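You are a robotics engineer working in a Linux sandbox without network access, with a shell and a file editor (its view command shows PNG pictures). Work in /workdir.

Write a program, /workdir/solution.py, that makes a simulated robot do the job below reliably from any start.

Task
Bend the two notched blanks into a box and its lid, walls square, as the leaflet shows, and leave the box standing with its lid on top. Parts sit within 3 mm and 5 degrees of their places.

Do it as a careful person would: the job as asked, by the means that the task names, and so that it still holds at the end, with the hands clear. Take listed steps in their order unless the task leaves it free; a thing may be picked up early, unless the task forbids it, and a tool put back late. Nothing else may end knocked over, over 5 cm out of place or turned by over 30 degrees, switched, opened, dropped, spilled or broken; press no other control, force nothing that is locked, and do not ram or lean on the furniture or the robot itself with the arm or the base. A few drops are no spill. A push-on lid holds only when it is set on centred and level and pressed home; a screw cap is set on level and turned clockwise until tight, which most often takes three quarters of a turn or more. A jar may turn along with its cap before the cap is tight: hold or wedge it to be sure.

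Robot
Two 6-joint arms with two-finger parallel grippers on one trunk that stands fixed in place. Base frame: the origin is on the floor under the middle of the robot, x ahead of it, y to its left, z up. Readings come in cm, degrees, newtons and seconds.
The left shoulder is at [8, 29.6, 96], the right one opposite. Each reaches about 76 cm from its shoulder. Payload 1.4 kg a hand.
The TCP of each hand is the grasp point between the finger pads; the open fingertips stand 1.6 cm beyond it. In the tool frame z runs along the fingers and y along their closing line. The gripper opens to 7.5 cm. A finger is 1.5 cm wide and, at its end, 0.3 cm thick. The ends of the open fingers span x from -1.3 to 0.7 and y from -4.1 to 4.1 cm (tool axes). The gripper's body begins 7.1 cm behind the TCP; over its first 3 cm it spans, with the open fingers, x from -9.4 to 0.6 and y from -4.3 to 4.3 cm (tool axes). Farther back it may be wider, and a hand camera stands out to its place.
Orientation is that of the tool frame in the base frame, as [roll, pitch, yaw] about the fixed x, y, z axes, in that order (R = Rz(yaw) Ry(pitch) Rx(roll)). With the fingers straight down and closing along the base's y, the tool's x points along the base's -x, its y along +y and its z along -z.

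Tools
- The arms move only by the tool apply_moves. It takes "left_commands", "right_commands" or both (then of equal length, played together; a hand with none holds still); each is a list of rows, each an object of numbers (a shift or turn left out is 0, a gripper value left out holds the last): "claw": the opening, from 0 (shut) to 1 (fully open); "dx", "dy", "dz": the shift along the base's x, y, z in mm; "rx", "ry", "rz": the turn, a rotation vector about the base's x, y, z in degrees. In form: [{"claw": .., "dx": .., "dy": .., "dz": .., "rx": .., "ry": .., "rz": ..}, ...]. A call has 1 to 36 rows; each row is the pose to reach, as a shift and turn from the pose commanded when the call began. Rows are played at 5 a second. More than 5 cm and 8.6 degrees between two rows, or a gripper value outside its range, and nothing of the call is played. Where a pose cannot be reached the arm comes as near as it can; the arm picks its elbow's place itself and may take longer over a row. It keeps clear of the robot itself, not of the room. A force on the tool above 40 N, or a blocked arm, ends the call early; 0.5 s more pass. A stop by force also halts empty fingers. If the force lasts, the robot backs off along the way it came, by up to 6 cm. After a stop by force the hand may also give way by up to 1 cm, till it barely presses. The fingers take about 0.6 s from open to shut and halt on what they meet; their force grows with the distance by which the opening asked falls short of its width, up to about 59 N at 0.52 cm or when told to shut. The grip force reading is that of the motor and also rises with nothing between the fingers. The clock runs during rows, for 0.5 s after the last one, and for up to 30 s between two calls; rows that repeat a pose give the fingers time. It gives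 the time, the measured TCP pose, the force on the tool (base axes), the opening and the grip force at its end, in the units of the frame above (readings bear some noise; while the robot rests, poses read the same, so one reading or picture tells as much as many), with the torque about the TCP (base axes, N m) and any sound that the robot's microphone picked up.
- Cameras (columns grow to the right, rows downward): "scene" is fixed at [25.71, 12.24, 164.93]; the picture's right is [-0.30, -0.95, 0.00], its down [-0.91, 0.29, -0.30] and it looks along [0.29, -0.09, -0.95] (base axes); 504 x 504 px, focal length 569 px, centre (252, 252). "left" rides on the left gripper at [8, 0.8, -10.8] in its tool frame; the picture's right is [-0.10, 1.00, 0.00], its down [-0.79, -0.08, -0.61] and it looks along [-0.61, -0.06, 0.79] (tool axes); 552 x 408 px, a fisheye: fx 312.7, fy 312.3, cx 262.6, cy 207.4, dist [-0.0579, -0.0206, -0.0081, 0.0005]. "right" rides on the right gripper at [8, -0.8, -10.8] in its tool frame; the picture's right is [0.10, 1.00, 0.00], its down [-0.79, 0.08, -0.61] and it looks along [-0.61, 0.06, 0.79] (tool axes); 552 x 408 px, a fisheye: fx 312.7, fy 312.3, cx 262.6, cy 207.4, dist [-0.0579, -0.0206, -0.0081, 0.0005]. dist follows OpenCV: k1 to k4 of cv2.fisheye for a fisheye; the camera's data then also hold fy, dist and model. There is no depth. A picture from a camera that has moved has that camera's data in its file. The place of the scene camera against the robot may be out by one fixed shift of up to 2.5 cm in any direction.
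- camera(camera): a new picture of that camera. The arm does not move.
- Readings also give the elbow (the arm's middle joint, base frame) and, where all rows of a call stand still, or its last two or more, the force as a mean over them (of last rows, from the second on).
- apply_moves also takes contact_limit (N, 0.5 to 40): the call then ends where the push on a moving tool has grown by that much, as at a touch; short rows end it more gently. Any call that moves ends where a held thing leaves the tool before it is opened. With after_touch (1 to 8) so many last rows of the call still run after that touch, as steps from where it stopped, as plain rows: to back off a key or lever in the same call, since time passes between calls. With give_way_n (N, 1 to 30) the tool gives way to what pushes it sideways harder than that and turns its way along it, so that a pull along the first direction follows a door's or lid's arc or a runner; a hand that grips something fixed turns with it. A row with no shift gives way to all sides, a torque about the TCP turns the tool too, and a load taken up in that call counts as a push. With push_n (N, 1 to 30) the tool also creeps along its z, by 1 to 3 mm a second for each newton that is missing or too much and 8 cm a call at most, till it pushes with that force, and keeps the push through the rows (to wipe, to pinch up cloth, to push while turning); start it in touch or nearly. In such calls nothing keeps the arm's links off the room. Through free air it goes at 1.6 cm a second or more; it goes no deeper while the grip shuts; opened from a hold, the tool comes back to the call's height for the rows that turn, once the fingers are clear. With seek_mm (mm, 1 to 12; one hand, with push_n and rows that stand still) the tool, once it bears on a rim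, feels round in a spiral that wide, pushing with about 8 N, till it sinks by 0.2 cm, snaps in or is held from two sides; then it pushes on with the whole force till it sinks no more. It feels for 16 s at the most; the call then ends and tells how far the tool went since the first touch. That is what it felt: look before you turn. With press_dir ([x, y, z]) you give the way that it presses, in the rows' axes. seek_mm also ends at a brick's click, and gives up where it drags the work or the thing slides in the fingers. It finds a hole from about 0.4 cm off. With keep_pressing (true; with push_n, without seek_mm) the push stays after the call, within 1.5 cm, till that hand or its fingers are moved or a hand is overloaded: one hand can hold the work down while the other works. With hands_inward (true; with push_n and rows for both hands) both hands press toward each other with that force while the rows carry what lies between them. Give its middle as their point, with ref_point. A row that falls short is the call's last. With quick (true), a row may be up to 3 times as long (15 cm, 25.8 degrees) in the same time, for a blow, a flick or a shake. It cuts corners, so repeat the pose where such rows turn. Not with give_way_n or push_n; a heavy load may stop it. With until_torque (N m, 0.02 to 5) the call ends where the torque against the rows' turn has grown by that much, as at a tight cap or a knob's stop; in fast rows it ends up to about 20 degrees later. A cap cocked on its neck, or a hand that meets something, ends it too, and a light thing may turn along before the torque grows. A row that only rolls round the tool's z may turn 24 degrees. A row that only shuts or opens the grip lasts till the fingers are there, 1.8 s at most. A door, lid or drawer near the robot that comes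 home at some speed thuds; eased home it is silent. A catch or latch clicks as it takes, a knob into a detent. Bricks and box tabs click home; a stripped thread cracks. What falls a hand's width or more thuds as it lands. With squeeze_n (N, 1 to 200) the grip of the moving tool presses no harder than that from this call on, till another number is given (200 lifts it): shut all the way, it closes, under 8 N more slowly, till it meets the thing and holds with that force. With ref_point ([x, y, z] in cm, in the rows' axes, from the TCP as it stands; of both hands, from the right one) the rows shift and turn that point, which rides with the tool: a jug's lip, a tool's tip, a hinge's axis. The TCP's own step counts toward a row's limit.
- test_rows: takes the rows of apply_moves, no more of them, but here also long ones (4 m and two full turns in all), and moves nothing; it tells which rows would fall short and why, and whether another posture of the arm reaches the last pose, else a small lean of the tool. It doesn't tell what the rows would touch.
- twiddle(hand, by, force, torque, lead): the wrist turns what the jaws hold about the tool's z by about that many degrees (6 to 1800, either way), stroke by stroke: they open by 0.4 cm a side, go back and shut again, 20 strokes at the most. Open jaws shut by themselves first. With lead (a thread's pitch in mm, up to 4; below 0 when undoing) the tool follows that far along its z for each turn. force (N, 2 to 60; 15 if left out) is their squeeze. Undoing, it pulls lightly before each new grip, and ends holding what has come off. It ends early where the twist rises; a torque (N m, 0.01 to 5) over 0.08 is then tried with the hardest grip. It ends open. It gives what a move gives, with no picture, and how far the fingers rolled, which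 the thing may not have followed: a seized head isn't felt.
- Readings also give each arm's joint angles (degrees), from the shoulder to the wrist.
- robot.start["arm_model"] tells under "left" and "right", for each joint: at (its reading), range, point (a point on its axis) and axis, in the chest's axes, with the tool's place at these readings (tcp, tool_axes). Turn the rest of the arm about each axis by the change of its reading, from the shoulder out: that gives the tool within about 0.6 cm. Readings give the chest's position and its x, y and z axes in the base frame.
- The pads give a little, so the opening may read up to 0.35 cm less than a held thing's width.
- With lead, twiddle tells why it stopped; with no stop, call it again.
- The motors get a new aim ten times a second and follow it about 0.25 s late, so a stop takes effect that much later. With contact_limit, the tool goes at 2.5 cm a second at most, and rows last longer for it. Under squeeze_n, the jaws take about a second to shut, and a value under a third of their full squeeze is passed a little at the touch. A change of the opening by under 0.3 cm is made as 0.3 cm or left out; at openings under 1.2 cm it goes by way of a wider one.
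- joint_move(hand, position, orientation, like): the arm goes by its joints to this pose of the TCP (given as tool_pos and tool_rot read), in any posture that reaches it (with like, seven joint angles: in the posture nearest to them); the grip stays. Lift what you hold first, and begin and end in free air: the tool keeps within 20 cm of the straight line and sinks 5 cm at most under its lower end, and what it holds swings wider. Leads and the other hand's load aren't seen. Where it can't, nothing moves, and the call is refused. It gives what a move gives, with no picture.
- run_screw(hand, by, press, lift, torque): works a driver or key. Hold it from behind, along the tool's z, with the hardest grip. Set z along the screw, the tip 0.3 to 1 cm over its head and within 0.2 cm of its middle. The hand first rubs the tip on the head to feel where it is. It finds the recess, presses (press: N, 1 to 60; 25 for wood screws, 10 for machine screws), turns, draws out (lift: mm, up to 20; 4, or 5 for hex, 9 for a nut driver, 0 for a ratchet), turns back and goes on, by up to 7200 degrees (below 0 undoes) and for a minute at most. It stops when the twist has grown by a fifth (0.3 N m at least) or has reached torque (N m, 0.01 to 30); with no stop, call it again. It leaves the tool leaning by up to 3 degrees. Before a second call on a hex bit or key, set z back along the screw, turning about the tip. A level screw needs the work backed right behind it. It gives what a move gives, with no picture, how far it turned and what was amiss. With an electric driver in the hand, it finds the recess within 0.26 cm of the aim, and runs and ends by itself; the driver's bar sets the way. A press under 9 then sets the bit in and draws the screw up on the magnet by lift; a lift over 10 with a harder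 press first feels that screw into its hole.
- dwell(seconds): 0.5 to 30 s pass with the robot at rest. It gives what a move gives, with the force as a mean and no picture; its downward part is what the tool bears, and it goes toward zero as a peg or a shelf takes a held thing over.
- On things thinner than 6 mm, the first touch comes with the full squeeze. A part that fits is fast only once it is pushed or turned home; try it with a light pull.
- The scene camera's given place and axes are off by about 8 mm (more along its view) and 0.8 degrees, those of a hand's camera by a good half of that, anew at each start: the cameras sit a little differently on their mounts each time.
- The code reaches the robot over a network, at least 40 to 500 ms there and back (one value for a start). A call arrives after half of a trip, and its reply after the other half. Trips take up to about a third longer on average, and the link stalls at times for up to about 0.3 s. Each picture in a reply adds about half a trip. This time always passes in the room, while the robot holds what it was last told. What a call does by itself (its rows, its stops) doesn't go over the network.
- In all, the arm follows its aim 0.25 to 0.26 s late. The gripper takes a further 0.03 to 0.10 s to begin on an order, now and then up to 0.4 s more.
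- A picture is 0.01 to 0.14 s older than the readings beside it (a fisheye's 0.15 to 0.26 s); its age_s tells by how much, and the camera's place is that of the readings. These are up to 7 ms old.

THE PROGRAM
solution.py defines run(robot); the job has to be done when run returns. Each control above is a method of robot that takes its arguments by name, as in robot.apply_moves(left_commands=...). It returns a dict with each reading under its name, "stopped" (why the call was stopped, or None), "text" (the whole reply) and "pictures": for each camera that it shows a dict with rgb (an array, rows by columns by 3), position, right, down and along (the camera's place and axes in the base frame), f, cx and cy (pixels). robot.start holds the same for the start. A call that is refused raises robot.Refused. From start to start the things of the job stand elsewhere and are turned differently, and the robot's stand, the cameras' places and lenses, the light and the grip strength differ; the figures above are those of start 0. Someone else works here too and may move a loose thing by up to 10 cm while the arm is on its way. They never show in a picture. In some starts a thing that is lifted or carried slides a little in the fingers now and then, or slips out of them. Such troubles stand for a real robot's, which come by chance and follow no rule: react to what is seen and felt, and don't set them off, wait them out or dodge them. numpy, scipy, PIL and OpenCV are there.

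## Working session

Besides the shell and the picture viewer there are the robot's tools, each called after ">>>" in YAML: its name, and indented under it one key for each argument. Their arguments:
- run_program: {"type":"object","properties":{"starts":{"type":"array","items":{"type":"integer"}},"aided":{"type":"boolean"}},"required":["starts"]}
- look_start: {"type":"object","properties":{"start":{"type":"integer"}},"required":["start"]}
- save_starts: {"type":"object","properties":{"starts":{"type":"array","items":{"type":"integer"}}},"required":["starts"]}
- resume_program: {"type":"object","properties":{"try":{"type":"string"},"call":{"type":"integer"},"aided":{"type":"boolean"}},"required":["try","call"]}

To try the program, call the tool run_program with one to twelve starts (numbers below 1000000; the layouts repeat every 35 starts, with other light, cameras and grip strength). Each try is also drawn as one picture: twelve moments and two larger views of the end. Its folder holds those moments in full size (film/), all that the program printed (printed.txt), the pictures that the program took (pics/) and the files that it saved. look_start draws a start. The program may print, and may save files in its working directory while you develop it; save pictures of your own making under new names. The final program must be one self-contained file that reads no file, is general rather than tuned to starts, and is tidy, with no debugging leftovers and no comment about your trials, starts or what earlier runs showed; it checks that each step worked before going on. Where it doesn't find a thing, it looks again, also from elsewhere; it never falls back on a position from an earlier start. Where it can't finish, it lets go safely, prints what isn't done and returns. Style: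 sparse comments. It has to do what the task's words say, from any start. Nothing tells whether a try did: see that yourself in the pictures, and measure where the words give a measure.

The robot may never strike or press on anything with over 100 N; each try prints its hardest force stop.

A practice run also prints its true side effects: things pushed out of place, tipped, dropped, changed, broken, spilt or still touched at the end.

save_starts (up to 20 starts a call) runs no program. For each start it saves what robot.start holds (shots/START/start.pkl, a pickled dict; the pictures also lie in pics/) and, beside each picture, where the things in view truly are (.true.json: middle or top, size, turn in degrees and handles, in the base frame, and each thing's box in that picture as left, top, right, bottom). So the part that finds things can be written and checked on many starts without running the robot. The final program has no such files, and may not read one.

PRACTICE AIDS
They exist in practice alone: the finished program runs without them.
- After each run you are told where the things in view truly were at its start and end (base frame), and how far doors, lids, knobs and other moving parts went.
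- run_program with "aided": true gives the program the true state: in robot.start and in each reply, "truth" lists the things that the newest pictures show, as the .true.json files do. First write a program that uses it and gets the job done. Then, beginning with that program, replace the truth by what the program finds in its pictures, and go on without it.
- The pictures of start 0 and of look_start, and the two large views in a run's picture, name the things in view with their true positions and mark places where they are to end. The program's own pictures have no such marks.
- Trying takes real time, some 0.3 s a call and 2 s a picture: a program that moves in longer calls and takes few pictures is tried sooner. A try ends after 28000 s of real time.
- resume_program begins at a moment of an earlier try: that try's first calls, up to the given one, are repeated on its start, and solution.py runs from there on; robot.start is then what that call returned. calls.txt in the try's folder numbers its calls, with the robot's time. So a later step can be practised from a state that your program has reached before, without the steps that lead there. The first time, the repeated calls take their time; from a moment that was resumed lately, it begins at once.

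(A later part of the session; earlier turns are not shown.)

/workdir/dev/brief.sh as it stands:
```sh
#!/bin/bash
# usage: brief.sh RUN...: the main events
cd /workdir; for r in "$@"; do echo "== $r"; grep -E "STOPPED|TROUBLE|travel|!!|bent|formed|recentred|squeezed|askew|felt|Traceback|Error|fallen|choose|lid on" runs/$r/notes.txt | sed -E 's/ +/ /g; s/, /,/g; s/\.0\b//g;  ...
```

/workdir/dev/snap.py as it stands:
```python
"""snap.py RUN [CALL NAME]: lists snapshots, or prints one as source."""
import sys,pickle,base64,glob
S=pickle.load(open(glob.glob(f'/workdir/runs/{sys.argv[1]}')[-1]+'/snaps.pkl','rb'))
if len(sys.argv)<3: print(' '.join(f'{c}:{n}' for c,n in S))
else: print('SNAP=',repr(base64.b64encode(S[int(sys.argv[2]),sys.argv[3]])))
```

```bash
cd /workdir; W=190 dev/brief.sh $(ls runs | tail -1) | grep -v "choose" | tail -32
```

```text
== 083_start23
[57] bent True [-0. 62. -0. 58.] [0. 0.] [0. 0.0]
[73] squeezed 542 50.0 [-1.1 0.6 15.0] 
[137] bent True [88. 90. 88. 88.] [0. 0.0] [-0.0 0.1]
[147] formed box [90.5 89.6 89.5 89.2] 
[198] bent True [0 43.6 0 36.2] [45 -1.6 79] -3 180 [44.9 -1.6 77.5] [-0. 38. -0. 35.] [0. 0.] [-0.0 -0.0]
[232] bent True [0 62.8 0 64.1] [45 -1.5 79] -3 180 [44.9 -1.6 77.5] [ 0. 63. -0. 63.] [-0.0 0.0] [ 0. -0.1]
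[251] askew 580 [0 90.6 0 92] [45 -1.6 79.1] -3 180 -
[270] squeezed 580 50.9 [0.6 0.1 1.8] [0 90.5 0 91.9] [45 -1.6 79] -3 180 -
[325] bent True [49.6 90.4 56.9 91.8] [45.5 -0.9 79] -86 180 [45.5 -0.9 77.5] [51. 90. 54. 91.] [0. 0.] [-0.6 -0.4]
[381] bent held False [90.1 90.4 56.9 91.5] [45.7 0.6 79] -85 180 [45.7 0.5 77.5] [82. 90. 53. 91.]
[421] bent held False [89.9 90.4 57 91.5] [45.6 0.6 79] -85 180 [45.7 0.5 77.5] [88. 90. 56. 91.]
[476] bent held True [89.9 90.4 90.1 91.4] [45.6 0.6 79] -85 180 [45.7 0.5 77.5] [87. 90. 88. 91.]
[525] bent held True [90.3 90.4 90.1 91.4] [45.6 0.5 79] -85 180 [45.7 0.5 77.5] [88. 90. 89. 91.]
[535] formed lid [87.2 89.9 89.1 90.7] [90.3 90.4 90.1 91.4] [45.6 0.5 79] -85 180 [45.7 0.5 77.5]
[556] lid on? -4.8 0.5 [90.3 90.7 90.1 91.5] [45.6 -1.2 79.1] -9 180 [45.5 -1.1 77.5]
[573] travel left [20.9 7.2 2.7 3.8 3.5 1.6 3.3 5.2 7.6 7.4 28.9 16. 0.8] [6. 7. 7. 6. 5. 3. 2. 3. 2. 3. 4.]
[588] travel right [19.9 3.1 5. 3.8 5.7 6.1 7.9 10.3 12.6 9.1 8. 8.8 2.4 2.6 3.1 3.5 3.2 3.9] [4. 4. 3. 3. 2. 2. 2. 2. 2. 2. 2.]
[622] travel left [4.9 2.2 2.9 4.3 4.2 2.9 4.3 6.3 8.6 7.8 3.6 5.7 2.1 2.2 2.1 2. 2.3 2.1] [5. 6. 6. 6. 6. 6. 7.]
[625] travel left [0.4 1.9 3.8 3.1] [6.]
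[628] travel left [0.1 1.5] [5.]
[657] lid on? -0.1 0.5 [90.3 90.8 90.1 91.7] [55.2 9.5 79.7] 14 180 [45.5 -1.1 77.5]
```

```bash
cd /workdir && awk -F'[][]' '$2>=335 && $2<=525 && $0 !~ /see|cheapest/' runs/083_start23/notes.txt | sed 's/  */ /g' | cut -c1-150 | grep -v "home \[" | head -60;  awk -F'[][]' '$2>=360 && $2<=382 && $0 ~ /home/' runs/083_start23/notes.txt | sed 's/  */ /g' | cut -c1-120
```

```text
[335] held lid 0 right [30.5, 13.7, 46.4, 0.2, 1.8, 1.6] 3.68 0.10
[352] holding [-2.57 -2.97 20.28] [ 0.74 0.04 0.11 -0.25 0.27 0.14] [49.6 90.4 56.9 91.8] [45.5 -0.9 79.0] -86.0 180 [45.5 -0.9 77.5]
[358] r at 47.11 r 1.73 hold 0.58 [ 0.1 -0.1] F [1. 3. 4.] | [49.6 90.4 56.9 91.7] [45.5 -0.8 79.0] -86.0 180 [45.5 -0.9 77.5]
[360] r at 49.86 r 1.79 hold 0.52 [ 0.1 -0.1] F [-1. -2. 11.] | [52.6 90.4 56.9 91.7] [45.5 -0.8 79.0] -86.0 180 [45.5 -0.9 77.5]
[362] r at 56.13 r 1.79 hold 0.54 [ 0.1 -0.1] F [-0. -1. 12.] | [58.6 90.4 56.9 91.7] [45.5 -0.8 79.0] -86.0 180 [45.5 -0.9 77.5]
[364] r at 67.80 r 1.76 hold 0.60 [ 0.1 -0.1] F [-0. -1. 12.] | [70.0 90.4 56.9 91.7] [45.5 -0.8 79.0] -86.0 180 [45.5 -0.9 77.5]
[366] r at 82.13 r 1.84 hold 0.75 [ 0.2 -0.4] F [-0. -2. 11.] | [86.1 90.4 56.9 91.7] [45.5 -0.8 79.0] -86.0 180 [45.5 -0.9 77.5]
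[378] r at 113.02 r 1.35 hold 2.25 [-0.4 -1.1] F [-6. 2. 14.] | [90.1 90.4 56.9 91.5] [45.6 0.6 79.0] -85.0 180 [45.7 0.5 77.5]
[379] lag right -0.09 [ 1.34 0.71 -1.45] [90.1 90.4 56.9 91.5] [45.7 0.6 79.0] -85.0 180 [45.7 0.5 77.5]
[381] bent held False [90.1 90.4 56.9 91.5] [45.7 0.6 79.0] -85.0 180 [45.7 0.5 77.5] [82. 90. 53. 91.]
[391] held lid 2 left [39.9, -10.3, 156.9, 0.1, 1.7, -1.6] 5.38 0.10
[412] holding [ 1.14 -3.31 21.91] [ 0.71 0.58 -0.04 -0.11 0.15 0.09] [90.0 90.4 56.9 91.5] [45.6 0.6 79.0] -85.0 180 [45.7 0.5 77.5]
[417] l at 55.77 r 1.94 hold 0.60 [0.2 0.2] F [-0. 0. 6.] | [90.0 90.4 56.9 91.5] [45.6 0.6 79.0] -85.0 180 [45.7 0.5 77.5]
[419] l at 55.87 r 1.07 hold 1.46 [-0.7 0.8] F [-1. 0. 13.] | [90.0 90.4 57.0 91.5] [45.7 0.5 79.0] -85.0 180 [45.7 0.5 77.5]
[421] bent held False [89.9 90.4 57.0 91.5] [45.6 0.6 79.0] -85.0 180 [45.7 0.5 77.5] [88. 90. 56. 91.]
[432] held lid 2 left [47.6, 11.4, 140.9, 0.4, 1.8, -1.6] 4.54 0.10
[451] holding [ 0.89 -2.23 20.2 ] [ 1.13 0.68 -0.08 -0.09 0.14 0.11] [89.9 90.4 57.0 91.5] [45.7 0.6 79.0] -85.0 180 [45.7 0.5 77.5]
[458] l at 55.23 r 1.86 hold 0.66 [0.2 0.1] F [0. 0. 5.] | [89.9 90.4 57.1 91.5] [45.7 0.6 79.0] -85.0 180 [45.7 0.5 77.5]
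[460] l at 55.00 r 1.35 hold 1.37 [-0.6 0.7] F [-1. 0. 10.] | [89.9 90.4 57.2 91.5] [45.7 0.5 79.0] -85.0 180 [45.7 0.5 77.5]
[462] l at 57.23 r 1.44 hold 1.29 [-0.5 0.5] F [-1. 1. 15.] | [89.9 90.4 59.0 91.5] [45.7 0.5 79.0] -85.0 180 [45.7 0.5 77.5]
[464] l at 70.60 r 2.02 hold 0.56 [ 0.3 -0.4] F [-1. -0. 11.] | [89.9 90.4 72.6 91.5] [45.7 0.5 79.0] -85.0 180 [45.7 0.5 77.5]
[466] l at 88.69 r 2.26 hold 0.42 [ 0.5 -0.5] F [-3. -1. 10.] | [89.9 90.4 89.9 91.5] [45.7 0.5 79.0] -85.0 180 [45.7 0.5 77.5]
[473] l at 89.41 r 2.23 hold 0.36 [ 0.7 -0.6] F [ 0. -3. 15.] | [89.9 90.4 90.1 91.4] [45.7 0.5 79.0] -85.0 180 [45.7 0.5 77.5]
[474] lag left -0.05 [ 0.89 -1.12 -1.25] [89.9 90.4 90.1 91.4] [45.7 0.5 79.0] -85.0 180 [45.7 0.5 77.5]
[476] bent held True [89.9 90.4 90.1 91.4] [45.6 0.6 79.0] -85.0 180 [45.7 0.5 77.5] [87. 90. 88. 91.]
[487] held lid 0 right [33.3, 16.3, 48.4, 0.2, 1.8, 0.8] 3.64 0.10
[505] holding [-0.19 3.67 21.01] [-0.71 0.65 0.34 -0.2 0.04 0.13] [89.9 90.4 90.1 91.4] [45.7 0.5 79.0] -85.0 180 [45.7 0.5 77.5]
[512] r at 85.84 r 1.67 hold 0.90 [-0. -0.1] F [ 0. -1. 6.] | [89.9 90.4 90.1 91.4] [45.7 0.5 79.0] -85.0 180 [45.7 0.5 77.5]
[522] r at 86.86 r 1.78 hold 0.79 [ 0.1 -0.3] F [ 1. 1. 15.] | [90.3 90.4 90.1 91.4] [45.6 0.6 79.0] -85.0 180 [45.7 0.5 77.5]
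[523] lag right -0.01 [ 1.42 0.49 -1.6 ] [90.3 90.4 90.1 91.4] [45.6 0.5 79.0] -85.0 180 [45.7 0.5 77.5]
[525] bent held True [90.3 90.4 90.1 91.4] [45.6 0.5 79.0] -85.0 180 [45.7 0.5 77.5] [88. 90. 89. 91.]
[367] home [16] [5.3] [89.6 90.4 56.9 91.6] [45.5 -0.8 79.0] -86.0 180 [45.5 -0.9 77.5]
[368] home [16] [4.4] [89.7 90.4 56.9 91.6] [45.5 -0.8 79.0] -86.0 180 [45.5 -0.9 77.5]
[369] home [16] [3.7] [89.8 90.4 56.9 91.6] [45.5 -0.8 79.0] -86.0 180 [45.5 -0.9 77.5]
[370] home [16] [2.0] [89.8 90.4 56.9 91.6] [45.5 -0.8 79.0] -86.0 180 [45.5 -0.8 77.5]
[371] home [16] [5.2] [89.9 90.4 56.9 91.6] [45.6 -0.2 79.0] -85.0 180 [45.6 -0.2 77.5]
[372] home [16] [3.0] [89.9 90.4 56.9 91.6] [45.6 -0.2 79.0] -85.0 180 [45.6 -0.2 77.5]
[373] home [16] [2.3] [90.0 90.4 56.9 91.6] [45.6 -0.2 79.0] -85.0 180 [45.6 -0.2 77.5]
[374] home [16] [1.8] [90.0 90.4 56.9 91.6] [45.6 -0.1 79.0] -85.0 180 [45.6 -0.1 77.5]
[375] home [16] [1.0] [90.0 90.4 56.9 91.5] [45.6 -0.1 79.0] -85.0 180 [45.6 -0.1 77.5]
[376] home [16] [3.6] [90.1 90.4 56.9 91.5] [45.6 0.6 79.0] -85.0 180 [45.7 0.5 77.5]
[377] home [16] [0.8] [90.1 90.4 56.9 91.5] [45.6 0.6 79.0] -85.0 180 [45.7 0.5 77.5]
```

```bash
cd /workdir; ls; wc -l src/*.py solution.py; ls runs | tail -8; cat dev/tidy.sh; cat dev/build.sh
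```

```text
__pycache__
bare.png
dev
pics
runs
shots
solution.py
src
start0
tmp
    92 src/a_geom.py
   186 src/b_arm.py
   140 src/c_vision.py
   292 src/d_tray.py
   374 src/e_world.py
   473 src/f_plan.py
   719 src/g_job.py
  2347 solution.py
  4623 total
078_start13
079_start13
080_start20
081_start21
081_start22
081_start23
082_start23
083_start23
#!/bin/bash
cd /workdir
cat src/*.py | grep -v '# dev$' > solution.py
python3 -m py_compile solution.py && ! grep -n "note(\|told(\|keep(\|truth" solution.py
#!/bin/bash
# usage: build.sh [experiment.py [RUN CALL NAME]]
cd /workdir
if [ -n "$1" ]; then cat src/[a-y]*.py dev/devlog.py $1 > solution.py; else cat src/*.py dev/devlog.py > solution.py; fi
if [ -n "$2" ]; then python3 dev/snap.py $2 $3 $4 >> solution.py; fi
cat >> solution.py <<'F'
_run = run
def run(robot): devrun(robot, _run)
F
python3 -m py_compile solution.py
```

```bash
cd /workdir; cat src/g_job.py
```

```text
# ---------------------------------------------------------------- the job

BACKDROPS = ((33, 28, 93, 10, 0), (36, 26, 89, -5, 50), (32, 23, 90, -18, -10), (36, 24, 89, 10, 0), (32, 30, 90, -10, -70),
             (37, 26, 90, 0, -55), (39, 30, 88, 0, 0), (31, 20, 88, 20, 0))  # the dark fingers only show against a light one
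OUTLOOKS = ((35, 17, 93, 0), (38, 14, 90, 25), (33, 24, 95, 30), (40, 20, 95, -20), (29, 15, 92, -10), (36, 28, 91, -35))
GENTLE, FIRM = 14, 25  # newtons of grip; a firm one bends the walls in, unless it is near the floor or the block backs them
DRAG = 1.8  # newtons that slide a block, for each cm of its height


class Job:
    def __init__(self, robot):
        self.rig = Rig(robot)
        self.world = World(self.rig)
        self.left, self.right = self.rig.arms
        self.box, self.lid = self.world.trays
        self.troubles = Trouble, robot.Refused

    def travel(self, arm, T, gap=None):
        if arm.solve(T)[1] < 0:
            raise Trouble(f"the {arm.side} hand cannot reach")
        if (gap or 0) > arm.gap + 1 and self.world.room(arm_spheres(arm, arm.joints, gap)) < 1:  # no room to open the jaws here
            arm.slide(shift(z=3.5) @ arm.pose)
        done = self.rig.move({arm: arm.aims(plan_route(self.world, arm, T, max(arm.gap, gap or 0)))}, gap=gap)
        if done and arm.adrift:
            arm.anchor()
        self.check_grip(arm)
        if not done:
            raise Trouble(f"the {arm.side} arm was stopped on its way")

    def park(self, *arms):
        for arm in arms:
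            if arm.adrift or norm(between(arm.pose, rest_pose(self.world, arm))) > 6:
                self.travel(arm, rest_pose(self.world, arm))

    def calibrate(self):
        """Finds each hand camera's true place on its gripper from the fingers in its picture."""
        mounts = {arm: [] for arm in self.rig.arms}
        for x, y, z, lean, yaw in BACKDROPS:
            todo = [arm for arm in mounts if len(mounts[arm]) < 2]
            if not todo:
                break
            self.rig.move({arm: [shift(x, arm.sign * y, z) @ turn(z=arm.sign * yaw) @ turn(y=-lean) @ DOWN] for arm in todo}, step=3, gap=7.5)
            for arm in todo:
                view = self.world.picture(arm.side)
                arm.given_mount = inv(arm.reading) @ view.pose
                mount = find_mount(view, arm.given_mount, arm.gap)
                if mount is not None:
                    mounts[arm].append(between(arm.given_mount, mount))
        for arm, found in mounts.items():
            if not found:
                raise Trouble(f"the {arm.side} camera does not see its fingers")
            note('mount', *found)  # dev
            arm.mount = nudge(arm.given_mount, np.mean(found, 0))

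    def survey(self):
        """Looks over the bench with the empty hands until each part that lies there has been seen twice."""
        world, taken = self.world, []
        arms = [arm for arm in self.rig.arms if world.load(arm) is None]
        seen = {tray: 0 for tray in world.trays if tray.holder is None}
        for k, (x, y, z, yaw) in enumerate(OUTLOOKS):
            x += max([np.clip(tray.pose[0, 3] - 48, 0, 10) for tray in seen if tray.vacated is not None and seen[tray] < 2], default=0)
            for arm in arms:
                inward = 0 if len(arms) == 2 else 12
                self.travel(arm, shift(x, 4 + arm.sign * (y - inward), z) @ turn(z=-arm.sign * yaw) @ turn(y=-12) @ DOWN, 0)
            views = {arm: world.view(arm) for arm in arms}
            for tray in seen:
                if tray.seat is not None and not k:
                    world.loosen(tray, yaw=2, xy=0.5)
                if k == 3 and not seen[tray] and tray.vacated is None and tray.folded:
                    tray.lose()
                for arm in [] if tray.lost else arms[::1 if tray is self.box else -1]:
                    if tray is self.box and world.covered:
                        seen[tray] = 2 * (seen[self.lid] > 0)
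                    elif tray.seat is not None and world.observe(arm, views[arm], tray, 0.7):
                        seen[tray] += 1
                    elif seen[tray] < 2 and tray.vacated is None and (k or tray.seat is None) and world.find(arm, views[arm], tray):
                        seen[tray] = 1
                if seen[tray] < min(k, 2) and tray.vacated is not None and world.find_fallen(views, taken[-2:], tray, 4 + 3 * k):
                    seen[tray] = 1 + (k > 2 and seen[tray] > 0)
            for arm in arms:
                views[arm].pose = arm.pose @ arm.mount
            taken += views.values()
            if k and min(seen.values(), default=2) >= 2 and (world.baulk is not None or world.find_baulk(taken)):
                return world.find_room(taken)
        raise Trouble("not found: " + (" and ".join(tray.name for tray in seen if seen[tray] < 2) or "the timber behind the blanks"))

    def hover(self, tray, poses_of, gap=0.0, away=UP):
        """Brings the hands to just short of the poses that `poses_of` gives for the tray, and looks."""
        world, missed = self.world, 0
        for _ in range(5):
            goals = {arm: frame(away * min(1.2 + 2 * world.doubt(arm, tray) + 2 * missed, 5)) @ T for arm, T in poses_of().items()}
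            for arm, T in goals.items():
                self.travel(arm, T, gap)
            ahead = {arm: between(arm.pose, T)[3:] for arm, T in poses_of().items()}
            world.loosen(tray, yaw=0.3, xy=0.05)
            if not any([world.look(arm, tray) for arm in goals]):
                missed += 1
                world.loosen(tray, yaw=3, xy=0.6)
                if missed == 2:
                    break
            elif all(norm(between(arm.pose, T)[3:] - ahead[arm]) < 0.4 for arm, T in poses_of().items()):
                return
        raise Trouble(f"lost sight of the {tray.name}")

    def press(self, pushes, angles, goals, forces, rows=3):
        """Aims each fingertip at the goal for its flap, with a force that leans a little toward the hinge."""
        normals = {arm: push.normal((angles[arm] + goals[arm]) / 2 + 4) for arm, push in pushes.items()}
        return self.rig.move({arm: [arm.aims(push.pose(goals[arm], push.bias), -forces[arm] * normals[arm], push.tip)]
                              for arm, push in pushes.items()}, rows=rows)

    def follow(self, tray, pushes):
        """Looks while the hands press. Tells how each one touches its flap, and whether it sees the blank lie level."""
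        world = self.world
        world.loosen(tray, yaw=0.5, xy=0.1)
        for arm, push in pushes.items():
            world.swing(tray, push.flap, push.progress(arm.pose).angle, 8)
            world.unsettle(arm)
        level = [world.look(arm, tray, 0.75 * (push.flap in ENDS)) for arm, push in pushes.items()]
        for push in pushes.values():
            if world.flap_doubt(tray)[push.flap] < 2.5:
                push.reached = min(push.reached, tray.angles[push.flap] + 3)
        touches = {arm: push.progress(arm.pose) for arm, push in pushes.items()}
        for arm, t in touches.items(): note('   ', arm.side[0], 'at', float(t.angle), 'r', float(t.lever), 'hold', float(t.hold), t.stray[:2].round(1), 'F', (pushes[arm].axes(t.angle) @ (arm.force @ tray.pose[:3, :3])).round(), '|', told(tray) if arm is self.right or len(pushes) == 1 else tray.angles.round())  # dev
        return touches, level

    def touch_flaps(self, tray, pushes):
        """Sets both fingertips on their flaps. On steep end walls they start near the hinge, as the first one
        to touch tips the blank, and the other wall would rise past a fingertip at its rim."""
        paths = {}
        for arm, push in pushes.items():
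            angle = tray.angles[push.flap]
            high = -0.35 * tray.wall * (push.flap in ENDS and tray.angles[ENDS].max() > 58)
            start, *path = (push.pose(angle, off) for off in (vec(high, 0, 0.4), vec(high, 0, -0.2), -0.25 * UP))
            arm.slide(start)
            arm.settle(start)
            paths[arm] = arm.aims(np.array(path[not high:]))
        self.rig.move(paths, rows=3)

    def stroke(self, tray, pushes):
        """Bends the flaps on in steps, as long as the fingertips stay in place. Tells whether they got there."""
        angle = {arm: tray.angles[push.flap] for arm, push in pushes.items()}
        force = {arm: min(0.7 * push.needed(angle[arm]), 20) for arm, push in pushes.items()}
        goal, slipped, done, history, there = dict(angle), [], False, [], 0
        unheld = len(pushes) == 2 and all(push.flap in ENDS for push in pushes.values())
        self.touch_flaps(tray, pushes)
        for step in range(24):
            if not self.press(pushes, angle, goal, force, rows=3 if step else 5):
                break
            touches, level = self.follow(tray, pushes)
            if unheld and not any(level) and max(angle.values()) > 50:
                tray.tippy = True
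                break
            strayed, stride = False, np.clip(190 / max(force.values()), 7, 14)
            for arm, push in pushes.items():
                touch, normal, most = touches[arm], push.normal(touches[arm].angle), tray.bearable[push.flap]
                felt, needed = arm.force @ normal, push.force_at(touch.lever)
                slipped += [arm] * int(touch.hold < 0)
                strayed |= touch.hold < 0.2 or abs(touch.stray[0]) > tray.wall / 3
                strayed |= needed > min(1.6 * push.needed(touch.angle), 1.1 * most) and touch.angle < push.end - 5 or felt > 35
                back = 0.6 * np.clip(touch.stray - np.clip(touch.stray, -0.08, 0.08), -0.6, 0.6)
                push.bias = np.clip(push.bias - back, (np.clip((touch.angle - 80) / 35, -1, 0), -1, -1), 1)
                more = np.clip(0.5 * np.radians(goal[arm] - touch.angle) * touch.lever * (normal @ arm.stiffness(arm.joints) @ normal), -3, 3)
                if not step or touch.angle < min(angle[arm] + 3, goal[arm] - 5):
                    more, stride = max(more, 2, 0.2 * force[arm] * (not step)), min(stride, 9)
                force[arm] += min(more, 1.5 * needed + 3 - felt, most - felt, most + 4 - force[arm])
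                angle[arm] = touch.angle
                if push.flap in ENDS and step > 2 and felt > needed + 1 and touch.angle < min(7, max(t.angle for t in touches.values()) - 8):
                    tray.resting, strayed = push.flap, True
                if felt > 0.7 * needed:
                    push.reached = max(push.reached, touch.angle)
            behind = [angle[arm] for arm, push in pushes.items() if angle[arm] < min(push.end - 5, 74)]
            there = 0 if behind else there + 1
            done = not slipped and there > all(push.heavy and push.flap in LONG for push in pushes.values())  # a low wall is easily misread
            history.append(sum(angle.values()))
            stalled = step > 6 and history[-1] < history[-5] + 5
            if done or strayed or stalled:
                tray.bearable = np.minimum(tray.bearable + 1.2 * (stalled and not done), 33)
                break
            goal = {arm: max(min(min(behind, default=90) + stride, push.end + 2), angle[arm]) for arm, push in pushes.items()}
        home = done and all(push.end == 90 for push in pushes.values())
        if home:
            self.press_home(pushes, force, touches)
            touches, level = self.follow(tray, pushes)
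            done = home = all(76 < touch.angle < 102 and touch.hold > 0 for touch in touches.values()) and (all(level) or not unheld)
            tray.pressings[[push.flap for push in pushes.values()]] += home
            tray.tippy |= not home
        if not slipped and all(push.flap in ENDS and angle[arm] > 60 for arm, push in pushes.items()):
            self.back_off(pushes)
        else:
            self.let_up(pushes, angle, slipped)
        for arm, push in pushes.items():
            self.world.swing(tray, push.flap, *((88.5, 3) if home else (angle[arm], 7 if done else 18)))
            self.world.unsettle(arm, fresh=True)
        self.world.loosen(tray, yaw=2, xy=0.4)
        return done

    def let_up(self, pushes, angles, slipped):
        """Takes the fingers off the flaps by way of the rims, as a tip that has dug in would lift the blank.
        One that has slipped off backs out along itself."""
        paths = {}
        for arm, push in pushes.items():
            way, _, off = push.axes(min(angles[arm], 90)) @ push.tray.pose[:3, :3].T
            past = way * np.clip(push.progress(arm.pose).hold + 0.5, 0.5, 1.3)
            beside = frame(np.outer((1.3, 1.8), off) + past * (1, 1, 0)) @ arm.pose
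            far = 0.8 + 0.5 * (self.world.room(arm_spheres(arm, arm.solve(beside)[0], 0), push.tray) > 0.3).sum()
            steps = np.array([0 * UP, past + 0.4 * off, past + 0.4 * off, past + far * off, (far + 0.2) * off + 0.7 * push.tray.wall * UP])
            height = apply(inv(push.tray.pose) @ arm.pose, FINGER_SKIN)[:, 2].min() + push.tray.block_height
            steps[:, 2] = np.maximum(steps[:, 2], min(0.4 - height, 0))
            paths[arm] = arm.aims(frame(-vec(0, 1.8, 1.8, 1.8, 4)[:, None] * arm.pose[:3, 2] if arm in slipped else steps) @ arm.pose)
        self.rig.move(paths, rows=3)

    def back_off(self, pushes):
        """Draws the fingers straight back from steep walls. A tip that has dug in lags behind; leant further out, it comes free."""
        pressed = {arm: arm.pose for arm in pushes}
        out = {arm: push.tray.pose[:3, :3] @ OUTWARD[push.flap] for arm, push in pushes.items()}
        self.rig.move({arm: [arm.aims(T), arm.aims(frame(1.2 * out[arm]) @ T)] for arm, T in pressed.items()}, rows=4)
        for arm, push in pushes.items():
            note('    lag', arm.side, float((apply(arm.aim, push.tip) - apply(arm.reading, push.tip)) @ out[arm]), arm.force, told(push.tray))  # dev
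            if (apply(arm.aim, push.tip) - apply(arm.reading, push.tip)) @ out[arm] > 0.8:
                tip = frame(apply(pressed[arm], push.tip))
                leans = tip @ frame(R=rot(np.outer(range(0, 25, 3), np.cross(UP, out[arm])))) @ inv(tip) @ pressed[arm]
                room = self.world.room(arm_spheres(arm, arm.solve(leans)[0], 0), push.tray)
                leans = leans[room >= min(room[0], 0.5)]
                self.rig.move({arm: arm.aims(np.r_[leans, frame(np.outer((0, 1.2), out[arm])) @ leans[-1]])}, rows=2)
        self.rig.move({arm: [arm.aims(frame(0.8 * out[arm] + 0.7 * push.tray.wall * UP) @ arm.pose)] for arm, push in pushes.items()}, rows=3)

    def press_home(self, pushes, force, touches):
        """Presses the end walls against the block, with more than the force that bends them."""
        wanted = {arm: min(1.2 * push.force_at(touches[arm].lever) + 4, 7.3 * push.tray.wall, 21) for arm, push in pushes.items()}
        square = dict.fromkeys(pushes, 90)
        self.press(pushes, square, square, {arm: min(force[arm], wanted[arm] - 4) for arm in pushes}, rows=4)
        for _ in range(14):
< truncated lines 235-378 >
...ENTLE)  # a gentle grip closes slowly
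        if arm.gap > 1.5:
            self.lay_down(arm, tray)
        arm.jaws(7.5)
        raise Trouble(f"the {tray.name} slipped in the {arm.side} hand")

    def lay_down(self, arm, tray):
        """Lowers whatever is in the hand until the bench bears it, at the nearest free spot."""
        world = self.world
        tray.pose = shift(z=50) @ tray.pose
        spots, cost = free_spots(world, tray, False)
        hands = shift(z=8) @ spots @ turn(y=-10) @ DOWN
        costs = cost + rate_poses(world, arm, hands, None) + norm((hands - arm.pose)[:, :2, 3]) / 10
        self.travel(arm, hands[costs.argmin()])
        self.lower(arm, 7 + tray.wall)
        tray.pose = spots[costs.argmin()]
        arm.jaws(7.5)
        arm.slide(shift(z=7) @ arm.pose)

    def see_grip(self, arm):
        """Measures how the tray sits in the fingers, where it may have slid or swung; tells whether it was seen."""
        world = self.world
        tray, view = world.load(arm), world.view(arm)
        world.loosen(tray, 2, 2, 0.25, 0.25)
        fit = world.match(arm, view, tray)[0]
        swung = arm.pose @ turn(y=np.arange(-60, 61, 12)) @ tray.seat if fit.share < 0.75 else []
        return world.choose({arm: view}, tray, swung, (5, 5, 0.8, 0.8), 0.7, 1.3 * fit.merit + 5) or world.observe(arm, view, tray)

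    def clasp(self, arm, tray, grip, force):
        self.straddle(arm, tray, grip)
        arm.jaws(0, force)
        note('  grasp', round(arm.gap * 100), self.rig.state[arm.side + '_finger_force'], arm.force, told(tray))  # dev
        excess = arm.gap - 2 * tray.reach[LEFT]
        if not -0.08 < excess < 0.7:
            self.withdraw(arm, tray)
            if -0.3 < excess < 0 and tray.folded and tray.vacated is None:  # the bare block
                tray.lose()
            raise Trouble(f"the {arm.side} hand missed the {tray.name}")

    def grasp(self, arm, tray, grip):
        self.clasp(arm, tray, grip, GENTLE if grip[2, 2] > 0 else FIRM)
        self.world.hand_over(tray, arm)

    def pick(self, tray, arm, grip):
        """Lifts the tray clear. Its walls drag on the block, and it would jam if the wrist gave way to that."""
        self.park(self.rig.other(arm))
        self.grasp(arm, tray, grip)
        start, top, pull = arm.pose, apply(tray.pose, tray.hull())[:, 2].max(), 3
        for rise in np.arange(0.3, tray.wall + 2.2, 0.6):
            if not self.rig.move({arm: [arm.aims(shift(z=rise) @ start, pull * UP, tray.seat[:3, 3])]}, rows=2):
                break
            pull = np.clip(-arm.force[2], 1.5, 9)
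            note('    lift', float(rise), between(start, arm.pose), arm.force @ tray.pose[:3, :3], told(tray)[20:])  # dev
        for _ in range(4):
            self.check_grip(arm)
            self.see_grip(arm)
            clear = apply(tray.pose, tray.hull())[:, 2].min() - top
            note('  picked', float(clear), slant(tray.pose), arm.force, told(tray))  # dev
            if clear > 0.6:
                return
            arm.slide(frame(-1.2 * np.sign(tray.pose[2, 0]) * tray.pose[:3, 0] * (1, 1, 0)) @ arm.pose)  # unhooks the low end
            arm.slide(shift(z=1.5 - clear) @ arm.pose, 0.4)
        self.lower(arm, 8)
        self.release(arm, tray)
        raise Trouble(f"the {tray.name} does not come free")

    def lower(self, arm, depth, force=5):
        """Goes down until something bears the hand; tells whether it did within that depth."""
        for _ in range(int(depth / 0.25) + 1):
            if not self.rig.move({arm: [shift(z=-0.25) @ arm.aim]}) or arm.force[2] > force:
                self.check_grip(arm)
                return True
        return False

    def release(self, arm, tray):
        self.world.hand_over(tray, None)
        self.withdraw(arm, tray)

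    def set_down(self, tray, spot):
        arm, world = tray.holder, self.world
        self.park(self.rig.other(arm))
        self.travel(arm, shift(z=2.5) @ spot @ inv(tray.seat))
        self.see_grip(arm)
        arm.slide(shift(z=1) @ spot @ inv(tray.seat))
        arm.settle(shift(z=1) @ spot @ inv(tray.seat), 0.15)
        self.check_grip(arm)
        if not self.lower(arm, 3.5):
            raise Trouble(f"nothing bears the {tray.name}")
        note('  landed', arm.force, between(spot, tray.pose), told(tray))  # dev
        world.hand_over(tray, None)
        world.place(tray, frame([*tray.pose[:2, 3], spot[2, 3]], spot[:3, :3]), 0.3, 3, 0.6, 0.4)
        self.withdraw(arm, tray)
        if not world.look(arm, tray):
            self.survey()
        note('  set down', tray.pose[:3, 3], heading(tray.pose), told(tray))  # dev

    def move_aside(self, tray):
        """Stands the tray on a free part of the bench, the same side up."""
        if tray.holder is None:
            self.pick(tray, *plan_carrying(self.world, tray)[:2])
        self.set_down(tray, plan_carrying(self.world, tray)[2])

    def turn_over(self, tray):
        """One hand passes the tray to the other, which sets it down the other way up."""
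        if tray.holder is None:
            self.pick(tray, *plan_turn(self.world, tray)[:2])
        giver, give, meet, take, spot = plan_turn(self.world, tray)
        taker = self.rig.other(giver)
        note('turn', giver.side, meet[:3, 3], spot[:3, 3], heading(spot))  # dev
        self.park(taker)
        self.travel(giver, meet @ give)
        self.see_grip(giver)
        self.grasp(taker, tray, take)
        self.withdraw(giver, tray)
        self.park(giver)
        self.check_grip(taker)
        self.see_grip(taker)
        self.set_down(tray, spot)

    def feel_side(self, tray):
        """Finds out which side of a fallen tray is up, by whether the shut fingers sink into it."""
        arm, grip = plan_feeling(self.world, tray)
        self.park(self.rig.other(arm))
        self.hover(tray, lambda: {arm: tray.pose @ grip})
        arm.slide(tray.pose @ grip)
        if self.lower(arm, 1.9) == tray.rim_up:
            tray.pose = tray.pose @ tray.face(True)
        tray.side_known = True
        arm.slide(shift(z=4) @ arm.pose)
        note('  felt', tray.name, tray.rim_up, told(tray))  # dev

    def tip_over(self, tray):
        """Pinches a tray that lies on a long wall, and leans it over until it falls flat."""
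        arm, grip, leant = plan_tipping(self.world, tray)
        self.park(self.rig.other(arm))
        self.straddle(arm, tray, grip)
        arm.jaws(0, GENTLE / 2)
        arm.slide(shift(z=2) @ arm.pose)
        arm.slide(leant @ grip)
        arm.jaws(tray.wall + 1.5)
        arm.slide(arm.pose @ shift(z=-tray.grip_depth - 2))
        tray.pose = leant
        tray.lose()
        self.retreat()
        self.survey()

    def shove(self, tray):
        """Pushes a tray out of a place where the open jaws have no room."""
        arm, start, end, move = plan_shoving(self.world, tray)
        self.park(self.rig.other(arm))
        self.travel(arm, shift(z=4) @ start, 0)
        arm.slide(start)
        arm.settle(start, 0.2)
        arm.slide(end)
        arm.settle(end, 0.2)
        arm.slide(shift(z=4) @ arm.pose)
        tray.pose = move @ tray.pose
        self.world.loosen(tray, yaw=8, xy=1)
        if not self.world.on_bench(tray):
            tray.lose()
        note('  shoved', arm.side, move[:3, 3], told(tray))  # dev
        self.retreat()
        self.survey()

    def free(self, tray):
        """Gets a fallen tray to lie flat where it can be gripped, with its side known."""
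        world = self.world
        for _ in range(5):
            flat = slant(tray.pose) < 50
            if flat and not tray.side_known and can(plan_feeling, world, tray):
                self.feel_side(tray)
            if flat and tray.side_known and can(plan_gripping, world, tray):
                return
            if not flat and can(plan_tipping, world, tray):
                self.tip_over(tray)
            else:
                self.shove(tray)
        raise Trouble(f"the {tray.name} does not lie flat and free")

    def orient(self, tray, rim_up):
        """Gets a tray to lie, or to hang in a hand, with the wanted side up."""
        if tray.holder is None and tray.vacated is not None:
            self.free(tray)
        if tray.rim_up != rim_up:
            self.turn_over(tray)

    def cover(self):
        """Hooks one corner of the tilted lid over the box, and draws the box along while levelling the lid."""
        world, box, lid = self.world, self.box, self.lid
        if lid.holder is None:
            self.pick(lid, *plan_covering(world)[:2])
        arm, _, way, steps = plan_covering(world)
        self.park(self.rig.other(arm))

        def hand(step):
            return lid_seat(box.pose @ way, box) @ step @ inv(lid.seat)

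        seen = []
        for step in steps[:len(APPROACH)]:
            self.travel(arm, hand(step))
            self.see_grip(arm)
            world.loosen(box, yaw=0.5, xy=0.1)
            seen.append(world.look(arm, box))
            note('  over', seen, world.doubt(arm, box), told(lid)[20:42], told(box)[20:42])  # dev
            if not any(seen) and len(seen) == 2:
                raise Trouble("lost sight of the box")
        for step in steps[len(APPROACH):]:
            arm.slide(hand(step), 0.4)
            arm.settle(hand(step), 0.1, 2)
            self.check_grip(arm)
            note('  entry', between(hand(step), arm.pose), arm.force.round(), told(lid)[20:42], told(box)[20:42])  # dev
        home = hand(np.eye(4))[2, 3]
        for x, y, yaw in ((0, 0, 0), (0.3, 0.3, 2), (-0.3, 0.3, -2), (-0.3, -0.3, 2), (0.3, -0.3, -2)):
            self.rig.move({arm: [nudge(arm.aim, vec(0, 0, yaw, x, y, 0.3))]})
            self.lower(arm, 3)
            note('  home', float(arm.pose[2, 3] - home), told(lid), told(box))  # dev
            if arm.pose[2, 3] < home + 0.75:
                break
        else:
            arm.slide(shift(z=4) @ arm.pose, 0.4)
            raise Trouble("the lid does not go on")
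        self.release(arm, lid)
        world.close_box()

    # ---- the whole

    @property
    def box_stands(self):
        box = self.box
        return box.holder is None and box.side_known and box.rim_up and self.world.on_bench(box)

    @property
    def lid_is_on(self):
        rise = self.lid.pose[2, 3] - self.box.pose[2, 3] - self.box.wall
        note('  lid on?', float(rise), slant(self.lid.pose), told(self.lid))  # dev
        return self.box_stands and self.world.covered and not self.lid.rim_up and slant(self.lid.pose) < 4 and abs(rise) < 0.9

    def form(self, tray, ends=True):
        """Bends the long walls, then the end walls, for which the block is turned so that both hands get behind them."""
        for _ in range(16):
            if tray.angles[LONG].min() < STEEP + 3:
                self.fold(tray, LONG)
            elif tray.angles[LONG].min() < SQUARE:
                self.squeeze(tray)
            elif not ends:
                return
            elif tray.resting is not None:
                self.recentre(tray)
            elif tray.open_ends:
                if not tray.crosswise:
                    self.slew(tray)
                if tray.tippy and tray.angles[ENDS].min() >= HALFWAY[FAR] - 15:
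                    self.fold_held(tray, min(tray.open_ends, key=lambda flap: tray.angles[flap]))
                else:
                    self.fold(tray, ENDS)
            else:
                note('formed', tray.name, tray.angles.round(1), told(tray))  # dev
                tray.formed = True
                return
        raise Trouble(f"the walls of the {tray.name} are not square")

    def assemble(self):
        world, box, lid = self.world, self.box, self.lid

        def handy(pose):
            return rate_covering(world, pose @ BOTH_WAYS)[0].min() < 20

        if (lid.holder is not None or world.covered) and not (self.box_stands and handy(box.pose)):
            self.move_aside(lid)
            self.survey()
        if not self.box_stands:
            self.orient(box, True)
        if not self.box_stands:
            self.move_aside(box)
        self.orient(lid, False)
        if not handy(box.pose):
            self.orient(box, True)
            self.move_aside(box if can(plan_carrying, world, box) and handy(plan_carrying(world, box)[2]) else lid)
        self.cover()
        self.survey()
        if not self.lid_is_on:
            raise Trouble("the lid is not down on the box")

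    def work(self):
        if any(arm.mount is None for arm in self.rig.arms):
            self.calibrate()
        self.survey()
        if self.world.crowded:  # with its long walls down, the lid takes less room and can be moved
            self.form(self.lid, ends=False)
            if swing_room(self.box, LONG, self.lid, inv(self.box.pose) @ self.lid.pose) < 0.8:
                self.slew(self.lid, aside=True)
        for tray in self.world.trays:
            note(tray.name, tray.pose[:3, 3], heading(tray.pose), tray.angles.round())  # dev
            if not tray.formed:
                self.form(tray)
            if tray.vacated is None and tray.home is not None and tray.crosswise:
                self.slew(tray)
        if not self.lid_is_on:
            self.assemble()
        self.park(*self.rig.arms)

    def retreat(self):
        for arm in self.rig.arms:
            with suppress(Trouble):
                self.check_grip(arm)
            if arm.pose[2, 3] < self.world.bench + 12:
                arm.slide(shift(z=3) @ arm.pose)
        for arm in sorted(self.rig.arms, key=lambda arm: self.world.load(arm) is not None):
            self.park(arm)

    def give_up(self):
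        """Puts down what the hands hold: on a free spot, or else on its block."""
        for tray in self.world.trays:
            arm = tray.holder
            with suppress(*self.troubles):
                if arm is not None:
                    self.set_down(tray, plan_carrying(self.world, tray)[2])
            with suppress(*self.troubles):
                if tray.holder is not None:
                    self.travel(arm, frame(tray.block[:3, 3] + 8 * UP) @ turn(y=-12) @ DOWN)
                    self.lower(arm, 13)
                    self.release(arm, tray)
        with suppress(*self.troubles):
            self.retreat()

    def run(self):
        for attempt in range(10):
            try:
                if attempt:
                    self.retreat()
                self.work()
                return print("Done: the box stands with its lid on.")
            except self.troubles as trouble:
                print(f"Looking again: {trouble}.")
                note('TROUBLE', trouble, told(self.box), '|', told(self.lid))  # dev
        self.give_up()
        unbent = [f"the walls of the {tray.name} are not all bent square" for tray in self.world.trays if tray.angles.min() < 85]
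        print("Not done:", "; ".join(unbent + ["the lid is not seen to be on the standing box"]))


def run(robot):
    Job(robot).run()
```

```bash
cd /workdir; sed -n 228,382p src/g_job.py
```

```text
    def press_home(self, pushes, force, touches):
        """Presses the end walls against the block, with more than the force that bends them."""
        wanted = {arm: min(1.2 * push.force_at(touches[arm].lever) + 4, 7.3 * push.tray.wall, 21) for arm, push in pushes.items()}
        square = dict.fromkeys(pushes, 90)
        self.press(pushes, square, square, {arm: min(force[arm], wanted[arm] - 4) for arm in pushes}, rows=4)
        for _ in range(14):
            short = {arm: wanted[arm] - arm.force @ push.normal(90) for arm, push in pushes.items()}
            note('    home', [round(float(v)) for v in wanted.values()], [round(float(v), 1) for v in short.values()], told(list(pushes.values())[0].tray))  # dev
            extra = {arm: arm.yielding(arm.joints, -np.clip(0.6 * short[arm], -1.5, 1.5) * push.normal(90), push.tip) for arm, push in pushes.items()}
            if max(short.values()) < 1 or not self.rig.move({arm: [arm.chain(arm.solve(arm.aim)[0] + extra[arm])[0]] for arm in pushes}, rows=2):
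                break

    def fold(self, tray, flaps):
        pushes = plan_fold(self.world, tray, flaps)
        self.park(*pushes)
        self.hover(tray, lambda: {arm: push.pose(tray.angles[push.flap]) for arm, push in pushes.items()})
        done = self.stroke(tray, pushes)
        note('  bent', done, told(tray), tray.angles.round(), *[p.bias[:2] for p in pushes.values()])  # dev
        if not done or flaps is ENDS:
            self.park(*pushes)
            self.survey()

    def fold_held(self, tray, flap):
        """Presses one end wall home while the other hand keeps the floor from tipping."""
        arm, push, hold = plan_held_fold(self.world, tray, flap)
        holder = self.rig.other(arm)
        self.park(arm, holder)
        self.hover(tray, lambda: {holder: tray.pose @ hold, arm: push.pose(tray.angles[flap])})
        self.lower(holder, 6, HOLD)
        note('  holding', holder.force, between(tray.pose @ hold, holder.pose), told(tray))  # dev
        self.world.unsettle(holder)
        done = self.stroke(tray, {arm: push})
        holder.slide(shift(z=3) @ holder.pose)
        self.world.unsettle(holder, fresh=True)
        note('  bent held', done, told(tray), tray.angles.round())  # dev
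        self.park(arm, holder)
        self.survey()

    def straddle(self, arm, tray, grip):
        """Brings the open jaws over the tray."""
        axis = 1 + np.abs(grip[1:3, 2]).argmax()
        away = -np.sign(grip[axis, 2]) * tray.pose[:3, axis]
        self.hover(tray, lambda: {arm: frame(away * tray.grip_depth) @ tray.pose @ grip}, 7.5, away)
        before = frame(away * (tray.grip_depth + 0.5)) @ tray.pose @ grip
        arm.slide(before)
        arm.settle(before)
        if not arm.slide(tray.pose @ grip, 0.6) or between(arm.pose, tray.pose @ grip)[3:] @ away < -0.8:
            arm.slide(before)
            raise Trouble(f"the fingers met the {tray.name}")
        arm.settle(tray.pose @ grip, 0.12, 1)

    def withdraw(self, arm, tray):
        """Opens the jaws and backs out past the tray's walls."""
        arm.jaws(7.5)
        way = tray.pose[:3, 2]
        arm.slide(frame(-np.sign(way @ arm.pose[:3, 2]) * way * (tray.wall + 1.5)) @ arm.pose)

    def squeeze(self, tray):
        """Presses the long walls square between the jaws. Both fingers have to meet their walls at once,
        and bear down on them while they slant, or the blank rolls off its block."""
        world, width, deepest = self.world, 2 * tray.reach[LEFT], min(tray.wall, 3)
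        out = 1 / np.tan(np.radians(np.clip(tray.angles[LONG], 45, 89)))
        arm, grip = plan_visit(world, tray, *grips_on(tray, False, deepest - 0.3, np.arange(-5, 5.1), 24))
        grip = shift(z=-apply(grip, FINGER_SKIN)[:, 2].min() - 0.4) @ grip
        self.park(self.rig.other(arm))
        for play in (7.5 - width, 1.1, 0.7):
            even = play / 2 * (out[0] - out[1]) / out.sum()
            safe = np.clip(even, 0.25 - play / 2, play / 2 - 0.25)
            if play > 1.1:
                self.straddle(arm, tray, shift(y=safe) @ grip)
            else:
                arm.slide(tray.pose @ shift(y=safe) @ grip)
                arm.jaws(width + play)
            if tray.angles[LONG].min() < STEEP:
                return self.withdraw(arm, tray)
            bears = self.lower(arm, deepest - 0.7)
            note('  bear', bears, play, float(apply(inv(tray.pose) @ arm.pose, FINGER_SKIN)[:, 2].min()), tray.angles[LONG], arm.force, told(tray))  # dev
            if bears:
                break
        self.rig.move({arm: [tray.pose @ shift(y=2 * (even - safe), z=-0.9 * bears) @ inv(tray.pose) @ arm.aim]}, rows=2)
        note('  bear+', arm.force, told(tray))  # dev
        arm.jaws(0)
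        if -0.4 < arm.gap - width < -0.025:  # one side of the floor has lifted, so the walls are askew
            note('  askew', round(100 * arm.gap), told(tray))  # dev
            self.withdraw(arm, tray)
            arm.jaws(width - 1.4)
            self.lower(arm, 5, 24)
            note('  flat', arm.force, told(tray))  # dev
            arm.slide(tray.pose @ shift(z=deepest + 0.5) @ grip)
            arm.jaws(7.5)
            arm.slide(tray.pose @ grip)
            arm.jaws(0)
        square = abs(arm.gap - width - 0.03) < 0.14
        note('  squeezed', round(100 * arm.gap), self.rig.state[arm.side + '_finger_force'], arm.force, told(tray))  # dev
        self.withdraw(arm, tray)
        world.loosen(tray, yaw=2, xy=0.3)
        for flap in LONG:
            world.swing(tray, flap, *((90, 2) if square else (tray.angles[flap], 15)))
        world.look(arm, tray)
        if not square:
            self.survey()

    def slew(self, tray, aside=False):
        """Takes blank and block between the jaws and turns them on the bench."""
        tray.home = tray.pose if tray.home is None else tray.home
        arm, grip, moves = plan_slewing(self.world, tray, aside)
        self.park(self.rig.other(arm))
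        self.clasp(arm, tray, grip, FIRM)
        held = inv(tray.pose) @ arm.pose
        for move in moves:
            if not np.allclose(move, np.eye(4)):
                goal, drag = tray.pose @ move, DRAG * tray.block_height * np.sign(move[1, 3]) * tray.pose[:3, 1]
                self.rig.move({arm: arm.aims(line(arm.pose, goal @ held, 0.6), drag)})
                reached = inv(goal) @ arm.pose @ inv(held)
                tray.pose = goal @ shift(y=reached[1, 3]) @ turn(z=heading(reached))
                arm.slide(tray.pose @ held)
                arm.settle(tray.pose @ held, 0.1, 2)
                note('  slewed', between(np.eye(4), reached), arm.force, arm.gap, tray.pose[:2, 3], told(tray))  # dev
        self.withdraw(arm, tray)
        self.world.loosen(tray, yaw=4, xy=0.5, z=0.1)
        if not self.world.look(arm, tray):
            self.survey()
        note('  slewn', tray.pose[:3, 3], heading(tray.pose), told(tray))  # dev

    def recentre(self, tray):
        """Slides the blank along its block until the flap that lay on the block overhangs again."""
        way, tray.resting = frame(0.9 * OUTWARD[tray.resting]), None
        arm, grip = plan_visit(self.world, tray, *grips_on(tray, False, tray.grip_depth, (0,)))
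        self.park(self.rig.other(arm))
        self.clasp(arm, tray, grip, GENTLE)
        goal = tray.pose @ way @ inv(tray.pose) @ arm.pose
        arm.slide(goal, 0.3)
        arm.settle(goal, 0.1)
        tray.pose = tray.pose @ way
        self.withdraw(arm, tray)
        self.world.loosen(tray, yaw=2, xy=0.4)
        self.world.look(arm, tray)
        note('  recentred', told(tray))  # dev

    # ---- carrying

    def check_grip(self, arm):
        """Notices a tray that has slipped out, or has turned in the fingers; that one is laid down."""
        tray = self.world.load(arm)
        if tray is None or arm.gap > 2 * tray.reach[LEFT] - 0.8:
            return
        self.world.hand_over(tray, None)
        tray.lose()
        arm.jaws(0, GENTLE)
        arm.jaws(0, GENTLE)  # a gentle grip closes slowly
        if arm.gap > 1.5:
            self.lay_down(arm, tray)
        arm.jaws(7.5)
        raise Trouble(f"the {tray.name} slipped in the {arm.side} hand")
```

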